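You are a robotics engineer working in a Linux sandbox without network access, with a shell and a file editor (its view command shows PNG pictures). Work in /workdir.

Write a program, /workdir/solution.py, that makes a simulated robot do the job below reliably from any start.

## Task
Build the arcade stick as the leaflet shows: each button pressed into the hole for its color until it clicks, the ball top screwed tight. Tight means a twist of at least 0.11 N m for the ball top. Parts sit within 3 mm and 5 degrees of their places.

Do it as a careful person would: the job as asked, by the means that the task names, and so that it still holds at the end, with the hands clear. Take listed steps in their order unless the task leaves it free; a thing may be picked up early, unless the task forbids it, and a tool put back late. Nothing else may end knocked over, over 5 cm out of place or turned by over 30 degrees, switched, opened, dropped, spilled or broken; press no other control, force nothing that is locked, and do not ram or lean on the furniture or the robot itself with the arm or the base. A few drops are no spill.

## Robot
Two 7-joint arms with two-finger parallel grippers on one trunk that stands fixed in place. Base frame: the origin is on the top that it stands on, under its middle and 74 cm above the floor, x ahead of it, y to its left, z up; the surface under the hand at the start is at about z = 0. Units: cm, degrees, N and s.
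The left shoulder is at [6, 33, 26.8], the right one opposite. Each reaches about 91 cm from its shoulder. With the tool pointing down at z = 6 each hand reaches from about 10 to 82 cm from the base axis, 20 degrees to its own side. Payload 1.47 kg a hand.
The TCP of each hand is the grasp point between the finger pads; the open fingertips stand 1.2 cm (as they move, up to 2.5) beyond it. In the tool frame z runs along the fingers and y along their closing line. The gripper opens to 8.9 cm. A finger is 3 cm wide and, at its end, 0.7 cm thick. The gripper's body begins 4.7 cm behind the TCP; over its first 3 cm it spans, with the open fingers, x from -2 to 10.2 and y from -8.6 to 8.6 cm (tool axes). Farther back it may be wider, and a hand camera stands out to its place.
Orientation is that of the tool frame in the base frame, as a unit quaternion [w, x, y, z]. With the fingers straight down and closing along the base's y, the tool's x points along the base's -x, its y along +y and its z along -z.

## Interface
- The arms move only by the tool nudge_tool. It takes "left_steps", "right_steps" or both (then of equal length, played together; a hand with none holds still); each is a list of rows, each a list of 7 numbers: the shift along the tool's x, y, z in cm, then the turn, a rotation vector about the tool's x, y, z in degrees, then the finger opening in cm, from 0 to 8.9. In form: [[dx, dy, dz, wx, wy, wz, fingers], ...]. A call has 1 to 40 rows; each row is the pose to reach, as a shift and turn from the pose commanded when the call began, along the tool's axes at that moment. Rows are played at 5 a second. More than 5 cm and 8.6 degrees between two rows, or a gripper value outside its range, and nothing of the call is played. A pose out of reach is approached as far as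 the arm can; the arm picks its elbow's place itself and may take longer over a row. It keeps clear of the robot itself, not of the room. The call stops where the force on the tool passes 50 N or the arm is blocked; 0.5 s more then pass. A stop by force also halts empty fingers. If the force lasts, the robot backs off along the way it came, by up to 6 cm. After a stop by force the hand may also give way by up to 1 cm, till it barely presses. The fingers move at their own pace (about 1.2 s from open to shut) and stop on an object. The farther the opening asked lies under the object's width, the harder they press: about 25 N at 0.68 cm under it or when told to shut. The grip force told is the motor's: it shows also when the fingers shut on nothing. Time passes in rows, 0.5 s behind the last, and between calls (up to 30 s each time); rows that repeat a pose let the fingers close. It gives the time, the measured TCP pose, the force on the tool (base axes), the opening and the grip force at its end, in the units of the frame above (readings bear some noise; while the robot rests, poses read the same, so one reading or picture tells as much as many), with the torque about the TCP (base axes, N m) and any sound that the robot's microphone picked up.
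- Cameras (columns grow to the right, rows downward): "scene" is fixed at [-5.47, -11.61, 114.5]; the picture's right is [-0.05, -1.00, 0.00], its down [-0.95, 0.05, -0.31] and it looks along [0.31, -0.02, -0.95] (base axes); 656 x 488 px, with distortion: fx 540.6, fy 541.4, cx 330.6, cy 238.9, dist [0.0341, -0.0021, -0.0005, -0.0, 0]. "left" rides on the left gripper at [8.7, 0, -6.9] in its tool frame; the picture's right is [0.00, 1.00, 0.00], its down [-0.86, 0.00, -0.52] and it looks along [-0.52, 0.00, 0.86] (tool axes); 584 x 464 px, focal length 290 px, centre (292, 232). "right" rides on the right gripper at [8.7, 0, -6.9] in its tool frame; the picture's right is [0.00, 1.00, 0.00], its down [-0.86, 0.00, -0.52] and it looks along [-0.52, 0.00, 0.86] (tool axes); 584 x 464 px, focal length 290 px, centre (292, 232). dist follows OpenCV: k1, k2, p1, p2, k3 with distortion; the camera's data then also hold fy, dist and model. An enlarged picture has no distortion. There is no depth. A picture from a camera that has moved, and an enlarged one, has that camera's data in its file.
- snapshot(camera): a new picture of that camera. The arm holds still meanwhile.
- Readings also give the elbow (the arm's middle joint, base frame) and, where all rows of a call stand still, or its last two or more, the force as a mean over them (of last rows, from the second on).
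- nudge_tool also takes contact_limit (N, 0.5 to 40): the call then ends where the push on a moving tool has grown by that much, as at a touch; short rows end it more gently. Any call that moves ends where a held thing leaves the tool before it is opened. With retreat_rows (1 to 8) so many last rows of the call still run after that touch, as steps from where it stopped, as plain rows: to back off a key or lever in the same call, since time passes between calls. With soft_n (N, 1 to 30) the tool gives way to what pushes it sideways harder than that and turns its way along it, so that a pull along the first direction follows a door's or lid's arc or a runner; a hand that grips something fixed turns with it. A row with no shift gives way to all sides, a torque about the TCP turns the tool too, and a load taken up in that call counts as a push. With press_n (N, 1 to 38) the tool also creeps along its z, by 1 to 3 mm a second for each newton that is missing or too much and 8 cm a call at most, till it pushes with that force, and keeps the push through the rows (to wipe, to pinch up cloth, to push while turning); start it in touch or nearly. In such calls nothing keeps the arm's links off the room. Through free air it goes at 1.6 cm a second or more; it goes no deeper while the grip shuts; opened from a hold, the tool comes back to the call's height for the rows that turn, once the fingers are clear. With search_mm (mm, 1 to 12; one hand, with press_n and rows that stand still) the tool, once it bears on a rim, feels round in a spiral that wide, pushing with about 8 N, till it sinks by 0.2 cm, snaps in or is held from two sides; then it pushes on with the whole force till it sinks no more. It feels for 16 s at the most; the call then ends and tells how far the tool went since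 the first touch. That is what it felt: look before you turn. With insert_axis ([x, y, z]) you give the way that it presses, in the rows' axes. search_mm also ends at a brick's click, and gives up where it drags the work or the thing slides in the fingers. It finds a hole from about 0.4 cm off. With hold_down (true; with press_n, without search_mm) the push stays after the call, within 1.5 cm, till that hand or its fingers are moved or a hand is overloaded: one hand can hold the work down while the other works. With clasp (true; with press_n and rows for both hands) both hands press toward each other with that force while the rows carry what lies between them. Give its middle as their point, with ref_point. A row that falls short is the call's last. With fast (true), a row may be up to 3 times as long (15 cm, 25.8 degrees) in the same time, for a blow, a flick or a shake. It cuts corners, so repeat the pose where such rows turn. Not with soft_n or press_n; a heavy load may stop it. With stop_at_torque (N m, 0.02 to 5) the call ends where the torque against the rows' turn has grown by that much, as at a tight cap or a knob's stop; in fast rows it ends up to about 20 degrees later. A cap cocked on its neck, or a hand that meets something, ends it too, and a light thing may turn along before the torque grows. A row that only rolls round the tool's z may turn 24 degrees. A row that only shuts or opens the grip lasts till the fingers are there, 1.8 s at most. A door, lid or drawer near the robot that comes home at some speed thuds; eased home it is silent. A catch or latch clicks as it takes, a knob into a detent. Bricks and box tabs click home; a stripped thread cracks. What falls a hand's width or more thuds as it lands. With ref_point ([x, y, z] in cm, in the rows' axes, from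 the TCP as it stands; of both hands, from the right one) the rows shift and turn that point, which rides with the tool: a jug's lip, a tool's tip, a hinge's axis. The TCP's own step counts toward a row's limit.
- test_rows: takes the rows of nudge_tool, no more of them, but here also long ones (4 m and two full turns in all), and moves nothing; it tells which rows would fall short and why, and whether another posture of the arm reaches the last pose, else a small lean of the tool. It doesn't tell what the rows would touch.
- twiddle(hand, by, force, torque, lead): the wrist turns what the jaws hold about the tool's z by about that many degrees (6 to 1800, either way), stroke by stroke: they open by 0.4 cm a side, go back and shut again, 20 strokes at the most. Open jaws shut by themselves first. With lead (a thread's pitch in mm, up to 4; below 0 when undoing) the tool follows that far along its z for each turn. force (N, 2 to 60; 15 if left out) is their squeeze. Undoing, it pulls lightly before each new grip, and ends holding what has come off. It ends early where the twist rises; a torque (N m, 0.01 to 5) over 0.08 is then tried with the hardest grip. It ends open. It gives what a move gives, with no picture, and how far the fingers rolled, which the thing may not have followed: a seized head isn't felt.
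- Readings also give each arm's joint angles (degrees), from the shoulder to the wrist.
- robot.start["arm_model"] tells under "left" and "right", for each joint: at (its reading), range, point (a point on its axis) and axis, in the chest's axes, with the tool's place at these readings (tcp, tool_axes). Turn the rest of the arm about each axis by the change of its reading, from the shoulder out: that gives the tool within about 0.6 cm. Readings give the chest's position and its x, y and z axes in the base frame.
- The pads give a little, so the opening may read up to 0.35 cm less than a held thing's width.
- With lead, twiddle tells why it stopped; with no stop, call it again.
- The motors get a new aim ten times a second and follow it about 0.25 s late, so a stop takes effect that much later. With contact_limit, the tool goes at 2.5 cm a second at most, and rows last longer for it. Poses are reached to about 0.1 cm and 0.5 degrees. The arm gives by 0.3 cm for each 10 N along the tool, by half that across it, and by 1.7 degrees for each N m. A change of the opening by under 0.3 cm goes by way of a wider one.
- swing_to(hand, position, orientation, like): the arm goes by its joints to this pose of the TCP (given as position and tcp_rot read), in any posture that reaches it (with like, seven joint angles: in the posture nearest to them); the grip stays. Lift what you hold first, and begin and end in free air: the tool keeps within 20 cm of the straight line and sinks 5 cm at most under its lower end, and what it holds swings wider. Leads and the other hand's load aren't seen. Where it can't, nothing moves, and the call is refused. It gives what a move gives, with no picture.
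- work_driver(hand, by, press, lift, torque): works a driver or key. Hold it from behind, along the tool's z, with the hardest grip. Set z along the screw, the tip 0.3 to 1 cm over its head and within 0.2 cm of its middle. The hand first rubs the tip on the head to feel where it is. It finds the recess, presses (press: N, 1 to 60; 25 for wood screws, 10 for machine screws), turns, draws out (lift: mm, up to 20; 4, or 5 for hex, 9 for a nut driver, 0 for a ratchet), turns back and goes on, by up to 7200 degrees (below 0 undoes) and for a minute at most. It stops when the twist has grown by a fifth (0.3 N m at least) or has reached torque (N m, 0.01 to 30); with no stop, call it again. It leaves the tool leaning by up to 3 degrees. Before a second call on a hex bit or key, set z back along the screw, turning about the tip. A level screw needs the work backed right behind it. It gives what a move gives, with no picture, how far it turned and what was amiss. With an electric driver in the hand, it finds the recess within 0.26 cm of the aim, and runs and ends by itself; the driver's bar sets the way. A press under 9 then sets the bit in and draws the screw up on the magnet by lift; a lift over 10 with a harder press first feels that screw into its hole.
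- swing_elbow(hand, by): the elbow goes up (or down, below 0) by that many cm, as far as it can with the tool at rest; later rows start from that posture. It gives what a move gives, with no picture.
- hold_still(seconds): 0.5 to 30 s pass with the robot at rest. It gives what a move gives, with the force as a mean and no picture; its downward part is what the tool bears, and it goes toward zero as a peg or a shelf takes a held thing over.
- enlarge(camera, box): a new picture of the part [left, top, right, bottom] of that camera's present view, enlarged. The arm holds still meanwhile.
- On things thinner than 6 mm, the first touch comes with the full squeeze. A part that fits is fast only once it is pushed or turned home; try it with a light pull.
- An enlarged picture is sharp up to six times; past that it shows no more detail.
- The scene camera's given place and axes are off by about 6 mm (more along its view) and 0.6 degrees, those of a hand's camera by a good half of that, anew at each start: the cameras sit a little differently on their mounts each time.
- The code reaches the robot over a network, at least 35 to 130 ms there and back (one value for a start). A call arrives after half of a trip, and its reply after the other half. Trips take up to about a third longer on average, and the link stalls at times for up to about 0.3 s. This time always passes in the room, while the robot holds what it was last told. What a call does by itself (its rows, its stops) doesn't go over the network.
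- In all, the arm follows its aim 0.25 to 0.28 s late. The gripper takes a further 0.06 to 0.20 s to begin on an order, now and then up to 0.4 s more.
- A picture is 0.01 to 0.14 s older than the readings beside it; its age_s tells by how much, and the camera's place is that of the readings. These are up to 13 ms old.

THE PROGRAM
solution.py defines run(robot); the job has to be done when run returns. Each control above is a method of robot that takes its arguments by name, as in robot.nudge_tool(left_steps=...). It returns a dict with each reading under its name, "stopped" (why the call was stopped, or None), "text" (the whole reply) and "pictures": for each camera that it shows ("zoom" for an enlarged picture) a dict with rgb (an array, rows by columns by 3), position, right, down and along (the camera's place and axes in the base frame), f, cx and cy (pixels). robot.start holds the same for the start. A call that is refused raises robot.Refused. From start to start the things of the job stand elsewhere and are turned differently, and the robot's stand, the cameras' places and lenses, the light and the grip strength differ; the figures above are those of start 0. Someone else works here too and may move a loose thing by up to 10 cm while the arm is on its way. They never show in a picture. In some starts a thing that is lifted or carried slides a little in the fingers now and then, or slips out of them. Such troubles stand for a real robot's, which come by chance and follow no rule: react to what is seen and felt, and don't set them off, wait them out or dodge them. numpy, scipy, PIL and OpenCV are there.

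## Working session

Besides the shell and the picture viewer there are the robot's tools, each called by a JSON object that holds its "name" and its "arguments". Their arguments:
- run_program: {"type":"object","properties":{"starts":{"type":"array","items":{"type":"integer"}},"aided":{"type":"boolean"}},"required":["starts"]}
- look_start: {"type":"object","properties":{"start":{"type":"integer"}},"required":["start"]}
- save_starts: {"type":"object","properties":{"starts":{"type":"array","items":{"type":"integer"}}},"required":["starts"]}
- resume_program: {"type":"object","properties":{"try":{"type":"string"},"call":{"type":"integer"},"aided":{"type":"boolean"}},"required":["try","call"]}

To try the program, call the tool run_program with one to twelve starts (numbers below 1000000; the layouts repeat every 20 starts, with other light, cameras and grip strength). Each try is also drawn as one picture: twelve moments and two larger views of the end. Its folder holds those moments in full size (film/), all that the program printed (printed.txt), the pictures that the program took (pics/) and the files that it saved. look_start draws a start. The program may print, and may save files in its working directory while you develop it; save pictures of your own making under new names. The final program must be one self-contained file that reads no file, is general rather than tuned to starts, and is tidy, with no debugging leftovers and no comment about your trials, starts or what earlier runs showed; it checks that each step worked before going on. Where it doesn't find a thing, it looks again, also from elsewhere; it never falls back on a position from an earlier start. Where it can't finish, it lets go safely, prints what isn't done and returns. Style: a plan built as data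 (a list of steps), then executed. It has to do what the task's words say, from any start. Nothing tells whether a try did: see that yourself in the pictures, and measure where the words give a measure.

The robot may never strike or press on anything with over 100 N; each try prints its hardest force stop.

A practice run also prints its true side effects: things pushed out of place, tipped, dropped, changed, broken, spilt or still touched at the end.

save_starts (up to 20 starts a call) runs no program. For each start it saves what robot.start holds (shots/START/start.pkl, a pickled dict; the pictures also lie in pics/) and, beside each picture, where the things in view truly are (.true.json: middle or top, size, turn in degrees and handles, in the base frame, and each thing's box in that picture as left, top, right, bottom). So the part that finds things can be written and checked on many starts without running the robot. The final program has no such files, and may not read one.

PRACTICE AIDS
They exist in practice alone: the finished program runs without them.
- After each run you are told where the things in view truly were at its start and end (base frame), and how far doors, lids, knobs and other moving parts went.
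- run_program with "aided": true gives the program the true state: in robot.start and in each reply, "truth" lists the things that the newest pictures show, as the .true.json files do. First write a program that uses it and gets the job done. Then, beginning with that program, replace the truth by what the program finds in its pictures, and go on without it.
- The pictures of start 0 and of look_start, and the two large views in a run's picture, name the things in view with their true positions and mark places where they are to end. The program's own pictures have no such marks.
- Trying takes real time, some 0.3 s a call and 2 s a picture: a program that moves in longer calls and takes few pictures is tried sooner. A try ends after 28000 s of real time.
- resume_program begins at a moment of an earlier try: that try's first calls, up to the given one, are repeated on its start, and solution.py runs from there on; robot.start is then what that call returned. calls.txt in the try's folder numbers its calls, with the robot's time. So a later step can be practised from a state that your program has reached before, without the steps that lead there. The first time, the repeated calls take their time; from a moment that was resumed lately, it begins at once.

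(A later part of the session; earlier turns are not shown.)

```bash
cd /workdir && ls && wc -l src/*.py dev/*.py && cat src/a_head.py src/b_kin.py src/c_robot.py
```

```text
dev
log.txt
pics
runs
shots
solution.py
src
start0
survey.py
survey.txt
    79 src/a_head.py
   128 src/b_kin.py
   167 src/c_robot.py
    49 src/d_colour.py
   156 src/e_edges.py
    84 src/f_kit.py
   148 src/g_parts.py
   159 src/h_room.py
   231 src/i_plan.py
   391 src/j_job.py
    29 dev/colors.py
    36 dev/com.py
    37 dev/exp.py
    27 dev/exp_survey.py
    14 dev/feas.py
    16 dev/feas2.py
    14 dev/fitcase.py
    56 dev/fitcase2.py
    57 dev/fitcase3.py
    35 dev/hooks.py
    23 dev/kin0.py
    29 dev/layouts.py
    48 dev/lib0.py
    11 dev/mos.py
    10 dev/ovl.py
    30 dev/ovl2.py
     9 dev/t1.py
     9 dev/t2.py
    11 dev/t3.py
    15 dev/t4.py
  2108 total
"""Builds the arcade stick as its leaflet shows. Units: cm, degrees, N, s."""
import heapq
import itertools
import statistics
from dataclasses import dataclass, field, replace
from functools import cached_property, lru_cache
from typing import Callable

import cv2
import numpy as np
from scipy import ndimage
from scipy.spatial.transform import Rotation

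UP = np.array([0.0, 0.0, 1.0])
SIDES = ("left", "right")


class Trouble(Exception):
    """A step did not work out; the text says how."""


class Moved(Trouble):
    """The case has left its place."""


class Missing(Trouble):
    """A part is nowhere to be seen."""


# ---------------------------------------------------------------- geometry

def unit(v):
    v = np.asarray(v, float)
    return v / np.maximum(np.linalg.norm(v, axis=-1, keepdims=True), 1e-9)


def turn(rotvec):
    return Rotation.from_rotvec(rotvec, degrees=True).as_matrix()


def rotvec(matrix):
    return Rotation.from_matrix(matrix).as_rotvec(degrees=True)


def angle(a, b):
    return float(np.degrees(np.arccos(np.clip(unit(a) @ unit(b), -1, 1))))


def bearing(v):
    return float(np.degrees(np.arctan2(v[1], v[0])))


def heading(yaw):
    return np.array([np.cos(np.radians(yaw)), np.sin(np.radians(yaw)), 0.0])


def tool_axes(yaw, lean=0.0):
    """Fingers down with the camera towards yaw; a positive lean lifts the camera's side."""
    return turn(UP * yaw) @ turn([0, -lean, 0]) @ np.diag([1.0, -1.0, -1.0])


def across(axis):
    """Two directions square to an axis and to each other."""
    first = unit(np.cross(axis, UP if abs(axis[2]) < 0.9 else [0, 1, 0]))
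    return first, np.cross(axis, first)


def circle(centre, axis, radius, count):
    """Points of a circle, and its tangents there."""
    (first, second), phase = across(axis), np.arange(count)[:, None] * 2 * np.pi / count
    outward = np.cos(phase) * first + np.sin(phase) * second
    return centre + radius * outward, np.cross(axis, outward)


def chain(a, b, radius, spacing=1.0):
    """Balls (x, y, z, radius) along a line."""
    count = int(np.ceil(np.linalg.norm(np.subtract(b, a)) / (spacing * radius))) + 1
    return np.c_[np.linspace(a, b, count), np.full(count, radius)]


# ---------------------------------------------------------------- the robot's shape

CAMERA_AT = np.array([8.7, 0.0, -6.9])
CAMERA_ALONG = unit([-0.5162, 0.0, 0.8564])
FULL_OPEN = 8.9

# Link, two ends and radius, from the shoulder of the right arm with all joints at zero.
LINK_SHAPES = [
    (0, (0, 0, -24), (0, 0, -12), 4.7), (1, (0, 0, -8), (0, 0, 0), 4.9),
    (2, (0, 7, 0), (0, 7, 7), 5.0), (2, (0, 4, 11), (0, 0, 18), 4.6),
    (3, (0, 0, 22), (5.25, -1, 29.3), 4.6), (4, (5.25, -7, 29.3), (-1, -6, 37), 4.4),
    (4, (-2, -3, 41), (-2.5, 0, 45), 4.0), (5, (-2.5, 0, 48), (-2.5, 0, 52), 3.9),
    (5, (-2.5, -3, 55), (-2.5, -6, 59), 3.0), (5, (-2.5, -6.5, 61), (-2.5, -6.5, 63.5), 3.4),
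    (6, (-2.5, -1, 63.5), (-10.1, 0, 63.5), 4.3), (6, (-10.1, 0, 66), (-10.1, 0, 70), 4.0)]
TRUNK = np.vstack([chain((0, 0, 0), (0, 0, 4), 5.6), chain((-10, 0, 10.5), (5.5, 0, 10.5), 3.0, 0.7),
                   chain((0, 0, 11), (-19, 0, 72), 2.2, 1.5)])


def fingertip(gap):
    """How far the fingertips stand beyond the TCP at this opening."""
    return float(np.sqrt(5.5 ** 2 - (gap / 2 - 0.9) ** 2) - 3.0)


@lru_cache
def hand_balls(gap):
    """The gripper with its camera as balls in the tool frame."""
    tip, half = fingertip(gap), gap / 2
    balls = [chain((9.0, 0, -7.0), (9.0, 0, -7.5), 1.9), chain((7.5, 0, -9), (4, 0, -13), 1.0),
             chain((0, 0, -15), (0, 0, -17), 4.4)]
    for s in (-1, 1):
        for x in (-1.15, -0.4, 0.4, 1.15):
            balls.append(chain((x, s * (half + 0.35), tip - 0.35), (x, s * (half + 0.35), tip - 1.0), 0.38, 2))
        for x in (-0.8, 0.8):
            balls.append(chain((x, s * (half + 0.7), tip - 1.7), (x, s * (half + 0.8), tip - 4.5), 0.75, 1.4))
        knuckle = (0, s * (5.0 + 0.22 * gap), -8.3 + 0.22 * gap)
        balls.append(chain((0, s * (half + 1.4), tip - 5.5), knuckle, 1.6))
        balls.append(chain((0, s * 2.3, -8.3), (0, s * 1.6, -12), 3.3))
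    return np.vstack(balls)


def ball_gaps(a, b):
    """The least distance between two sets of balls, for each of a batch."""
    squares = (a[..., :3] ** 2).sum(-1)[..., :, None] + (b[..., :3] ** 2).sum(-1)[..., None, :]
    apart = np.sqrt(np.maximum(squares - 2 * a[..., :3] @ np.swapaxes(b[..., :3], -1, -2), 0))
    return (apart - a[..., :, None, 3] - b[..., None, :, 3]).min((-2, -1))


def placed(balls, position, axes):
    """Balls of the tool frame, carried to a batch of tool poses."""
    centres = balls[:, :3] @ np.swapaxes(axes, -1, -2) + position[..., None, :]
    return np.concatenate([centres, np.broadcast_to(balls[:, 3:], centres.shape[:-1] + (1,))], -1)


class Arm:
    """Kinematics of one arm, for batches of postures."""

    def __init__(self, start, side):
        model, chest = start["arm_model"][side], np.array(start["chest position"])
        self.mirror = -1 if side == "left" else 1
        self.limits = np.array(model["range"])
        self.axis, self.point = unit(model["axis"]), np.array(model["point"]) + chest
        rot, shift = (a[0] for a in self.links(-np.array([model["at"]])))
        self.axis = np.einsum("kij,kj->ki", rot[:7], self.axis)
        self.point = np.einsum("kij,kj->ki", rot[:7], self.point) + shift[:7]
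        self.tcp = rot[7] @ (np.array(model["tcp"]) + chest) + shift[7]
        self.tool = rot[7] @ np.array(model["tool_axes"]).T
        self.shoulder = self.point[0]
        shapes = [(link, chain(a, b, radius)) for link, a, b, radius in LINK_SHAPES]
        self.link_of = np.concatenate([np.full(len(balls), link) for link, balls in shapes])
        self.balls = np.vstack([balls for _, balls in shapes]) * [1, self.mirror, 1, 1] + [*self.shoulder, 0]

    def links(self, q):
        rot, shift = np.tile(np.eye(3), (len(q), 8, 1, 1)), np.zeros((len(q), 8, 3))
        for k in range(7):
            rot[:, k + 1] = rot[:, k] @ turn(q[:, k, None] * self.axis[k])
            shift[:, k + 1] = shift[:, k] + (rot[:, k] - rot[:, k + 1]) @ self.point[k]
        return rot, shift

    def poses(self, q):
        rot, shift = self.links(q)
        return rot[:, 7] @ self.tcp + shift[:, 7], rot[:, 7] @ self.tool

    def body(self, q):
        rot, shift = self.links(q)
        centres = np.einsum("nkij,kj->nki", rot[:, self.link_of], self.balls[:, :3]) + shift[:, self.link_of]
        return np.concatenate([centres, np.broadcast_to(self.balls[:, 3:], centres.shape[:2] + (1,))], -1)

    def seeds(self, position, axes, swivel):
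        """Elbow-up postures close to the given tool poses."""
        wrist = position - 24.7 * axes[:, :, 2] - self.shoulder
        towards = np.arctan2(wrist[:, 1], wrist[:, 0])
        out, up = np.maximum(np.hypot(wrist[:, 0], wrist[:, 1]) - 7.6, 8), wrist[:, 2]
        reach = np.clip(np.hypot(out, up), 15, 63)
        q2 = 80 - np.degrees(np.arctan2(up, out) + np.arccos((reach ** 2 - 346) / (59.6 * reach)))
        q4 = 203 - np.degrees(np.arccos((2120 - reach ** 2) / 2092))
        camera = np.arctan2(axes[:, 1, 0], axes[:, 0, 0])
        zero = np.zeros(len(position))
        return np.c_[self.mirror * np.degrees(towards), q2, zero + swivel, q4, zero, 180 - q2 - q4,
                     self.mirror * np.degrees(towards - camera)]

    def solve(self, position, axes, q):
        """Postures for tool poses, with the third joint kept as in q; and whether each is good."""
        q, free = np.array(q, float), [0, 1, 3, 4, 5, 6]
        for _ in range(14):
            rot, shift = self.links(q)
            tcp = rot[:, 7] @ self.tcp + shift[:, 7]
            twist = np.radians(rotvec(axes @ np.swapaxes(rot[:, 7] @ self.tool, 1, 2)))
            error = np.c_[position - tcp, 20 * twist]
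            if np.abs(error).max() < 1e-3:
                break
            axis = np.einsum("nkij,kj->nki", rot[:, free], self.axis[free])
            point = np.einsum("nkij,kj->nki", rot[:, free], self.point[free]) + shift[:, free]
            jac = np.concatenate([np.cross(axis, tcp[:, None] - point), 20 * axis], -1)
            step = np.linalg.solve(jac @ np.swapaxes(jac, 1, 2) + 0.5 * np.eye(6), jac @ error[..., None])[..., 0]
            q[:, free] += np.degrees(step / np.maximum(1, np.abs(step).max(1, keepdims=True) / 0.5))
        q[:, [0, 4, 6]] = (q[:, [0, 4, 6]] + 180) % 360 - 180
        within = ((q > self.limits[:, 0] + 3) & (q < self.limits[:, 1] - 3)).all(1)
        return q, within & (np.linalg.norm(error, axis=1) < 0.1)

    def self_clearance(self, q, hand):
        """The room between the arm's far end, the arm's root and the trunk."""
        body, gripper = self.body(q), placed(hand[hand[:, 3] > 0.5], *self.poses(q))
        far = np.concatenate([body[:, self.link_of >= 5], gripper], 1)
        return np.minimum.reduce([ball_gaps(far, body[:, self.link_of <= 2]),
                                  ball_gaps(gripper, body[:, np.isin(self.link_of, (3, 4))]),
                                  ball_gaps(np.concatenate([body[:, self.link_of >= 2], gripper], 1), TRUNK)])



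# ---------------------------------------------------------------- pictures and hands

@dataclass
class Camera:
    """How a hand's camera differs from its data: a shift and turn on its mount, and a colour cast."""
    mount: np.ndarray = field(default_factory=lambda: np.zeros(6))
    cast: np.ndarray = field(default_factory=lambda: np.zeros(3))


class View:
    """A picture with its camera's place; `blind` is the robot as balls."""

    def __init__(self, picture, camera, blind):
        given = Rotation.from_matrix(np.column_stack([picture[k] for k in ("right", "down", "along")])).as_matrix()
        self.picture, self.camera, self.blind, mount = picture, camera, blind, camera.mount
        self.position, self.axes = picture["position"] + given @ mount[:3], given @ turn(mount[3:])
        self.f, self.centre = picture["f"], np.array([picture["cx"], picture["cy"]]) - 0.5
        self.size = np.array(picture["rgb"].shape[1::-1])

    def renewed(self, blind=None):
        return View(self.picture, self.camera, self.blind if blind is None else blind)

    def project(self, points):
        local = (np.asarray(points) - self.position) @ self.axes
        return self.centre + self.f * local[..., :2] / np.maximum(local[..., 2:], 0.1)

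    def ray(self, pixels):
        flat = (np.asarray(pixels, float) - self.centre) / self.f
        return unit(np.concatenate([flat, np.ones(flat.shape[:-1] + (1,))], -1) @ self.axes.T)

    def on_level(self, pixels, z):
        ray = self.ray(pixels)
        return self.position + ray * (z - self.position[2]) / np.minimum(ray[..., 2:], -0.05)

    def scale(self, point):
        """Pixels per cm at this point."""
        return self.f / max((point - self.position) @ self.axes[:, 2], 1.0)

    def inside(self, pixels, margin=0):
        return ((pixels >= margin) & (pixels <= self.size - 1 - margin)).all(-1)

    def shows(self, points, margin=0):
        """Which points lie in the picture and not behind the robot."""
        pixels = self.project(points)
        return self.inside(pixels, margin) & (self.pick(self.open_view, pixels) > 0)

    def pick(self, image, pixels):
        cell = np.clip(np.rint(pixels), 0, self.size - 1).astype(int)
        return image[cell[..., 1], cell[..., 0]]

    @cached_property
    def open_view(self):
        mask = np.ones(self.size[::-1], np.uint8)
        for *centre, radius in self.blind * [1, 1, 1, 1.1] + [0, 0, 0, 0.2]:
            towards, far = unit(centre - self.position), np.linalg.norm(centre - self.position)
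            if far > radius and towards @ self.axes[:, 2] > 0.2:
                rim = self.project(circle(centre, towards, radius * far / np.sqrt(far ** 2 - radius ** 2), 16)[0])
                cv2.fillConvexPoly(mask, np.clip(rim, -9999, 9999).astype(np.int32), 0)
        return mask

    @cached_property
    def light(self):
        return (self.picture["rgb"].astype(np.float32) / 255) ** 2.2

    @cached_property
    def logs(self):
        smooth = cv2.GaussianBlur(self.picture["rgb"].astype(np.float32), (0, 0), 0.8)
        return np.log(smooth + 10) - self.camera.cast.astype(np.float32)

    @cached_property
    def colours(self):
        return colour_map(self.logs)

    def share(self, colour):
        return (self.colours == COLOURS.index(colour)).astype(np.float32)


class Hand:
    """One arm with its gripper and camera."""

    def __init__(self, robot, side):
        self.robot, self.side, self.arm = robot, side, Arm(robot.start, side)
        self.other, self.load, self.camera, self.sounds = None, None, Camera(), []
        self.read(robot.start)
        self.position, self.axes = self.pose
        self.asked = min(self.gap, FULL_OPEN)

    def read(self, reply):
        w, *xyz = reply[f"{self.side}_tcp_rot"]
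        self.pose = np.array(reply[f"{self.side}_position"]), Rotation.from_quat([*xyz, w]).as_matrix()
        self.q, self.gap = np.array(reply[f"{self.side}_joint angles"]), reply[f"{self.side}_finger_gap"]
        self.force = np.array(reply[f"{self.side}_contact_force"])

    def call(self, control, **arguments):
        reply = getattr(self.robot, control)(**arguments)
        self.read(reply)
        self.other.read(reply)
        self.sounds.append(str(reply.get("heard", "")))
        if reply["stopped"] or control != "nudge_tool" or "press_n" in arguments:
            self.position, self.axes = self.pose
        if self.load and not self.grips(self.load.kind):
            self.lost, self.load = Frame(*self.pose).out(self.load.frame.origin), None
            raise Trouble("it slipped out of the fingers")
        return reply

    def grips(self, kind):
        return abs(self.gap - kind.width) < 0.45 and self.gap > self.asked + 0.25

    def shape(self, q=None):
        """The whole arm as balls."""
        q = (self.q if q is None else q)[None]
        return np.vstack([self.arm.body(q)[0], placed(hand_balls(round(self.gap, 1)), *self.arm.poses(q))[0]])

    def rows(self, position, axes, step):
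        shift, twist = (position - self.position) @ self.axes, rotvec(self.axes.T @ axes)
        count = int(np.clip(np.ceil(max(np.linalg.norm(shift) / step, np.linalg.norm(twist) / 6)), 1, 38))
        return [[*(shift * k / count).tolist(), *(twist * k / count).tolist(), float(self.asked)]
                for k in range(1, count + 1)]

    def can_slide(self, position):
        rows = self.rows(position, self.axes, 1.5)
        return "fall short" not in self.robot.test_rows(**{f"{self.side}_steps": rows})["text"]

    def slide(self, position, step=1.5, axes=None, **options):
        """Moves the tool along a straight line; gives why it stopped early, or None."""
        axes = self.axes if axes is None else axes
        rows = self.rows(position, axes, step)
        self.position, self.axes = np.array(position), axes
        return self.call("nudge_tool", **{f"{self.side}_steps": rows + rows[-1:]}, **options)["stopped"]

    def fingers(self, gap):
        self.asked = float(np.clip(gap, 0, FULL_OPEN))
        self.slide(self.position)

    def swing(self, q):
        """Goes to a posture by the joints; tells whether the robot found a way."""
        position, axes = (a[0] for a in self.arm.poses(q[None]))
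        *xyz, w = Rotation.from_matrix(axes).as_quat().tolist()
        try:
            stopped = self.call("swing_to", hand=self.side, position=position.tolist(), orientation=[w, *xyz],
                                like=q.tolist())["stopped"]
        except self.robot.Refused:
            return False
        if stopped:
            raise Trouble(f"the {self.side} arm was stopped: {stopped}")
        self.position, self.axes = position, axes
        return True

    def settle(self, position, axes):
        """A small, exact move."""
        q, good = self.arm.solve(position[None], axes[None], self.q[None])
        if not (good[0] and self.swing(q[0])):
            self.slide(position, axes=axes)

    def look(self):
        held = [np.r_[Frame(*self.pose).out(self.load.frame.origin), 2.0]] if self.load else []
        blind = np.vstack([self.shape(), self.other.shape(), TRUNK, *held])
        return View(self.robot.snapshot(camera=self.side)["pictures"][self.side], self.camera, blind)

    def look_closer(self, view, point, radius):
        """An enlarged picture of a ball of this radius around a point of the present view."""
        half = min(max(radius * view.scale(point) / view.size[1], 1 / 12), 0.5) * view.size
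        middle = np.clip(view.project(point) + 0.5, half, view.size - half)
        box = np.rint(np.r_[middle - half, middle + half]).astype(int).tolist()
        return View(self.robot.enlarge(camera=self.side, box=box)["pictures"]["zoom"], self.camera, view.blind)
```

```bash
cd /workdir && cat src/d_colour.py src/e_edges.py src/f_kit.py
```

```text
# ---------------------------------------------------------------- colours

HUES = {"teal": -176, "green": 146, "yellow": 80, "orange": 40, "red": -2, "pink": -28, "purple": -60, "blue": -128}
COLOURS = [*HUES, "white", "wood", "dark", "dull"]
WHITE_POINT, WOOD_TINT = np.array([0.04, 0.07]), np.array([0.15, 0.24])


def tint(logs):
    """Colour without brightness, as a vector from white."""
    return logs[..., :2] - logs[..., 1:] - WHITE_POINT


def hue_gaps(tints, names):
    hue = np.degrees(np.arctan2(tints[..., 1], tints[..., 0]))
    return np.abs((hue[..., None] - np.array([HUES[name] for name in names]) + 180) % 360 - 180)


def colour_of(shade, kind):
    """Which of the colours that this kind of part comes in the tint is, or None."""
    names = [name for name in HUES if kind in KINDS.get(name, ())]
    if np.linalg.norm(shade) < 0.27 or not names:
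        return "white" if kind in KINDS["white"] and np.linalg.norm(shade) < 0.33 else None
    gaps = hue_gaps(shade, names)
    return names[gaps.argmin()] if gaps.min() < 35 else None


def colour_map(logs):
    """For each pixel, its colour's place in COLOURS."""
    tints, bright = tint(logs), logs.max(-1)
    strength = np.linalg.norm(tints, axis=-1)
    along = tints @ unit(WOOD_TINT)
    aside = np.abs(tints @ unit(WOOD_TINT[::-1] * [1, -1]))
    wood = (along > 0.13) & (along < 0.58) & (aside < 0.13) & (bright > 4.2)
    level = np.median(bright[wood]) if wood.mean() > 0.03 else 5.3
    rules = [(wood, COLOURS.index("wood")), ((strength > 0.38) & (bright > 3.8), hue_gaps(tints, HUES).argmin(-1)),
             ((strength < 0.16) & (logs.min(-1) > level - 0.35), COLOURS.index("white")),
             (bright < level - 0.45, COLOURS.index("dark"))]
    return np.select(*zip(*rules), COLOURS.index("dull")).astype(np.uint8)


def balance(camera, views):
    """Sets a camera's colour cast by the wood in its views."""
    logs = np.vstack([view.logs[view.open_view > 0] for view in views])
    tints, wood = tint(logs[logs.max(1) > 4.4]), WOOD_TINT
    for _ in range(3):
        wood = np.median(tints[np.linalg.norm(tints - wood, axis=1) < 0.17], 0)
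    camera.cast = camera.cast + [wood[0] - WOOD_TINT[0], 0, WOOD_TINT[1] - wood[1]]


# ---------------------------------------------------------------- fitting outlines to pictures

CELL = 0.3
GRID = np.stack(np.meshgrid(np.arange(-6, 78, CELL), np.arange(-84, 84, CELL), indexing="ij"), -1)


@dataclass
class Frame:
    """The place and turn of a thing."""
    origin: np.ndarray
    axes: np.ndarray

    def out(self, points):
        return np.asarray(points) @ self.axes.T + self.origin

    def into(self, points):
        return (np.asarray(points) - self.origin) @ self.axes

    def carry(self, inner):
        return Frame(self.out(inner.origin), self.axes @ inner.axes)

    def hold(self, outer):
        return Frame(self.into(outer.origin), self.axes.T @ outer.axes)

    def moved(self, step):
        return Frame(self.origin + step[:3], turn(step[3:]) @ self.axes)

    def step_to(self, other):
        return np.r_[other.origin - self.origin, rotvec(other.axes @ self.axes.T)]


def polyline(corners, spacing):
    """Points along straight lines, and their tangents."""
    points, tangents = [], []
    for a, b in zip(np.array(corners, float), np.array(corners[1:], float)):
        count = max(int(np.linalg.norm(b - a) / spacing), 1)
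        points.append(a + (b - a) * (np.arange(count)[:, None] + 0.5) / count)
        tangents.append(np.tile(unit(b - a), (count, 1)))
    return np.vstack(points), np.vstack(tangents)


def rectangle(half_x, half_y, z, spacing):
    return polyline([(a * half_x, b * half_y, z) for a, b in ((1, 1), (-1, 1), (-1, -1), (1, -1), (1, 1))], spacing)


def joined(outlines):
    return tuple(np.vstack(part) for part in zip(*outlines))


def edge_field(logs, faint):
    """Edges as vectors of doubled direction, about 1 long where they are much stronger than faint."""
    gx, gy = (cv2.Sobel(logs, cv2.CV_32F, *order) / 8 for order in ((1, 0), (0, 1)))
    doubled = np.stack([(gx * gx - gy * gy).sum(-1), 2 * (gx * gy).sum(-1)], -1)
    return doubled / (np.linalg.norm(doubled, axis=-1, keepdims=True) + faint ** 2)


def doubled(normals):
    return np.stack([normals[..., 0] ** 2 - normals[..., 1] ** 2, 2 * normals[..., 0] * normals[..., 1]], -1)


def from_above(views, z, image_of, then=lambda flat: flat):
    """The mean of the views' images, laid on GRID at the height z."""
    total, count = 0.0, 0.0
    points = np.dstack([GRID, np.full(GRID.shape[:2], z)])
    for view in views:
        flat = then(cv2.remap(image_of(view), view.project(points).astype(np.float32), None, cv2.INTER_LINEAR))
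        seen = view.shows(points, 3)[..., None]
        total, count = total + flat.reshape(*GRID.shape[:2], -1) * seen, count + seen
    return (total / (count + 0.3)).astype(np.float32)


def best_places(layers, stencil, yaws, count):
    """Where a stencil fits maps of GRID best. stencil(axes) gives points and their weights on each layer."""
    best, best_yaw = np.full(GRID.shape[:2], -np.inf), np.zeros(GRID.shape[:2])
    for yaw in yaws:
        points, weights = stencil(turn(UP * yaw))
        cells = np.rint(points[:, :2] / CELL).astype(int)
        half = np.abs(cells).max()
        kernel = np.zeros((2 * half + 1, 2 * half + 1, layers.shape[2]), np.float32)
        np.add.at(kernel, tuple((cells + half).T), weights / len(points))
        score = sum(cv2.filter2D(layers[..., k], -1, kernel[..., k], borderType=cv2.BORDER_CONSTANT)
                    for k in range(layers.shape[2]))
        best_yaw[score > best] = yaw
        best = np.maximum(best, score)
    peaks = np.argwhere(best == ndimage.maximum_filter(best, int(8 / CELL)))
    peaks = sorted(map(tuple, peaks), key=lambda cell: -best[cell])[:count]
    return [(Frame(np.r_[GRID[cell], 0], turn(UP * best_yaw[cell])), best[cell]) for cell in peaks]


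def outline_places(views, outline, faint, yaws, count):
    """Where a level outline fits the edges in the views best."""
    points, tangents = outline
    layers = from_above(views, points[0, 2], lambda view: view.logs, lambda flat: edge_field(flat, faint))
    return best_places(cv2.GaussianBlur(layers, (0, 0), 0.7),
                       lambda axes: (points @ axes.T, doubled(tangents @ axes.T * [1, -1, 0])), yaws, count)


def edge_normals(view, points, tangents):
    pixels = view.project(points)
    return pixels, unit((view.project(points + 0.01 * tangents) - pixels)[:, ::-1] * [1, -1])


def edges_near(view, points, tangents, reach):
    """Seeks an edge within reach (pixels) of each point. Gives the points, their pixels per cm towards it,
    the edge's offset in pixels (nan if there is none)."""
    seen = view.shows(points, reach + 3)
    points, tangents = points[seen], tangents[seen]
    pixels, normals = edge_normals(view, points, tangents)
    steps = np.arange(-reach - 1.5, reach + 1.6, 0.5)
    probes = (pixels[:, None] + steps[:, None] * normals[:, None]).astype(np.float32)
    if not len(points):
        return points, points, np.zeros(0)
    sideways = (normals[:, None, ::-1] * [1, -1]).astype(np.float32)
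    profile = sum(cv2.remap(view.light, probes + k * sideways, None, cv2.INTER_CUBIC) for k in (-1, 0, 1)) / 3
    slope = 2 * ndimage.gaussian_filter1d(profile, 1.5, axis=1, order=1, mode="nearest")
    strength = np.linalg.norm(slope / (profile.mean(1, keepdims=True) + 0.01), axis=-1)[:, 2:-2]
    before, middle, after, steps = strength[:, :-2], strength[:, 1:-1], strength[:, 2:], steps[3:-3]
    peaks = np.sqrt(middle) * ((middle >= before) & (middle > after) & (middle > 0.04))
    best = np.arange(len(points)), (peaks * np.exp(-0.5 * (steps / (0.8 * reach)) ** 2)).argmax(1)
    fine = 0.25 * (before - after)[best] / np.minimum((before - 2 * middle + after)[best], -1e-9)
    gain = np.stack([((view.project(points + 0.01 * e) - pixels) * normals).sum(1) for e in np.eye(3)], 1) / 0.01
    return points, gain, np.where(peaks[best] > 0, steps[best[1]] + fine, np.nan)


def motion_rows(points, gain, pivot):
    """How the offsets of edges change with a shift, and a turn about the pivot."""
    return np.c_[gain, np.radians(np.cross(points - pivot, gain))]


def robust_step(rows, offsets, noise, slack, away):
    """The step that best explains the offsets, drawn back by `away` as firmly as the slack asks."""
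    rows, offsets = rows[np.isfinite(offsets)], offsets[np.isfinite(offsets)]
    step, firm = np.zeros(rows.shape[1]), 1 / np.asarray(slack, float) ** 2
    for widen in (4, 3, 2, 1.5, 1, 1):
        weight = 1 / ((widen * noise) ** 2 + (offsets - rows @ step) ** 2) / 9
        step = np.linalg.solve(rows.T * weight @ rows + np.diag(firm), rows.T * weight @ offsets - firm * away)
    return step


def fit_frame(views, outline_of, frame, slack, reaches, along=np.eye(3)):
    """Moves a frame till outline_of(view, frame) lies on edges; gives it and the share of points that do.
    The slack tells how far it may shift along, and turn about, each of the axes `along`."""
    prior, basis = frame, np.kron(np.eye(2), along)
    for reach in reaches:
        points, gain, offsets = (np.concatenate(part) for part in
                                 zip(*[edges_near(view, *outline_of(view, frame), reach) for view in views]))
        rows = motion_rows(points, gain, frame.origin) @ basis
        step = robust_step(rows, offsets, 0.15 * reach, slack, prior.step_to(frame) @ basis)
        frame = frame.moved(basis @ step)
    return frame, np.sum(np.abs(offsets - rows @ step) < 0.35 * reach) / max(len(offsets), 40)


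def rigid(outline):
    return lambda view, frame: (frame.out(outline[0]), outline[1] @ frame.axes.T)


# ---------------------------------------------------------------- the kit

PANEL, BOARD = 5.6, 0.9
CASE_HALF = np.array([9.5, 14.0])
HOLES = np.array([(u, v, PANEL) for row in ([6.7] * 4, [0.4, 1.7, 1.7, 1.1], [-3.8, -2.5, -2.5, -3.1])
                  for u, v in zip(row, [0.6, -3.3, -7.2, -11.1])])
HOLE_RADII = [1.2] * 4 + [1.5] * 8
SHAFT, SHAFT_TOP = np.array([-1.2, 8.5, PANEL]), 9.3
BOARD_OUTLINE = rectangle(10, 10, BOARD, 0.4)
PAGE_HALF, PAGE_HEIGHT, PAGE_UP, LEAFLET_DEPTH = 21.0, 29.7, unit([1, 0, 3 ** 0.5]), 19.3
ON_TABLE = [9, 9, 1e-3, 1e-3, 1e-3, 20]


def on_page(right, up):
    """A point of the page in the leaflet's frame, whose origin lies under the middle of the lower edge."""
    return np.multiply.outer(right, [0, -1, 0]) + np.multiply.outer(up, PAGE_UP) + 0.6 * UP


def case_outline(filled=()):
    return joined([rectangle(*CASE_HALF, PANEL, 0.6)] +
                  [circle(HOLES[k], UP, HOLE_RADII[k], 32) for k in range(len(HOLES)) if k not in filled])


def find_case(views, filled=()):
    outline = case_outline(filled)
    fits = [fit_frame(views, rigid(outline), frame, ON_TABLE, (4, 3, 2.5))
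            for frame, _ in outline_places(views, outline, 0.06, range(0, 360, 2), 3)]
    return max(fits, key=lambda fit: fit[1])


def find_leaflet(views):
    """Finds the leaflet by its lower edge: white paper behind it, bare wood before and beside it."""
    layers = from_above(views, 0, lambda view: view.share("wood") - view.share("white"))
    wood = polyline([(1.5, 21.7, 0), (-0.6, 21.7, 0), (-0.6, -21.7, 0), (1.5, -21.7, 0)], 0.3)[0]
    paper = polyline([(1.5, 20.3, 0), (0.6, 20.3, 0), (0.6, -20.3, 0), (1.5, -20.3, 0)], 0.3)[0]
    points, weights = np.vstack([wood, paper]), np.r_[np.ones(len(wood)), -np.ones(len(paper))][:, None]
    page = polyline(on_page(PAGE_HALF * np.array([-1, 1, 1, -1, -1]), PAGE_HEIGHT * np.array([0, 0, 1, 1, 0])), 0.7)
    (frame, score), = best_places(layers, lambda axes: (points @ axes.T, weights), range(-60, 61, 1), 1)
    return fit_frame(views, rigid(page), frame, ON_TABLE, (6, 4, 2.5))[0], score


def calibrate(views, case, reaches):
    """Fits the cameras' mounts and the case's place together; gives the case and each view's share of edges."""
    cameras = list({id(view.camera): view.camera for view in views}.values())
    outline, slack = rigid(case_outline()), np.r_[ON_TABLE, [0.3, 0.3, 0.4, 0.35, 0.35, 0.35] * len(cameras)]
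    for reach in reaches:
        rows, offsets = [], []
        for view in (view.renewed() for view in views):
            points, gain, offset = edges_near(view, *outline(view, case), reach)
            by_mount = -motion_rows(points, gain, view.position) @ np.kron(np.eye(2), view.axes)
            rows.append(np.hstack([motion_rows(points, gain, case.origin)] +
                                  [by_mount * (camera is view.camera) for camera in cameras]))
            offsets.append(offset)
        step = robust_step(np.vstack(rows), np.concatenate(offsets), 0.15 * reach, slack,
                           np.concatenate([np.zeros(6)] + [camera.mount for camera in cameras]))
        case = case.moved(step[:6])
        for camera, change in zip(cameras, step[6:].reshape(-1, 6)):
            camera.mount = camera.mount + change
    return case, [np.sum(np.abs(offset) < 0.35 * reach) / max(len(offset), 40) for offset in offsets]


def read_leaflet(view, leaflet):
    """The colour for each hole, from the page's picture of the case from above; None if it is not legible."""
    pitch = 0.05
    right, up = np.meshgrid(np.arange(-PAGE_HALF, PAGE_HALF, pitch), np.arange(PAGE_HEIGHT, 0, -pitch))
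    points = leaflet.out(on_page(right, up))
    page = cv2.remap(view.logs, view.project(points).astype(np.float32), None, cv2.INTER_LINEAR)
    seen = view.shows(points) & ((view.position - leaflet.origin) @ leaflet.axes @ np.cross(PAGE_UP, [0, 1, 0]) > 10)
    if not seen.any():
        return None
    paper = np.percentile(page[seen], 80, axis=0)
    dark = seen & (page.mean(-1) < paper.mean() - 0.7)
    for contour in cv2.findContours(dark.astype(np.uint8), cv2.RETR_EXTERNAL, cv2.CHAIN_APPROX_NONE)[0]:
        left, top, wide, high = cv2.boundingRect(contour)
        if wide * pitch > 6 and cv2.contourArea(contour) > 0.85 * wide * high \
                and abs(wide / high - CASE_HALF[1] / CASE_HALF[0]) < 0.15:
            cells = np.rint([top, left] + (1 - HOLES[:, :2] / CASE_HALF) / 2 * [high, wide]).astype(int)
            colours = [colour_of(tint(page[r - 2:r + 3, c - 2:c + 3]).mean((0, 1)), hole_kind(hole))
                       for hole, (r, c) in enumerate(cells)]
            if all(colours):
                return colours
    return None
```

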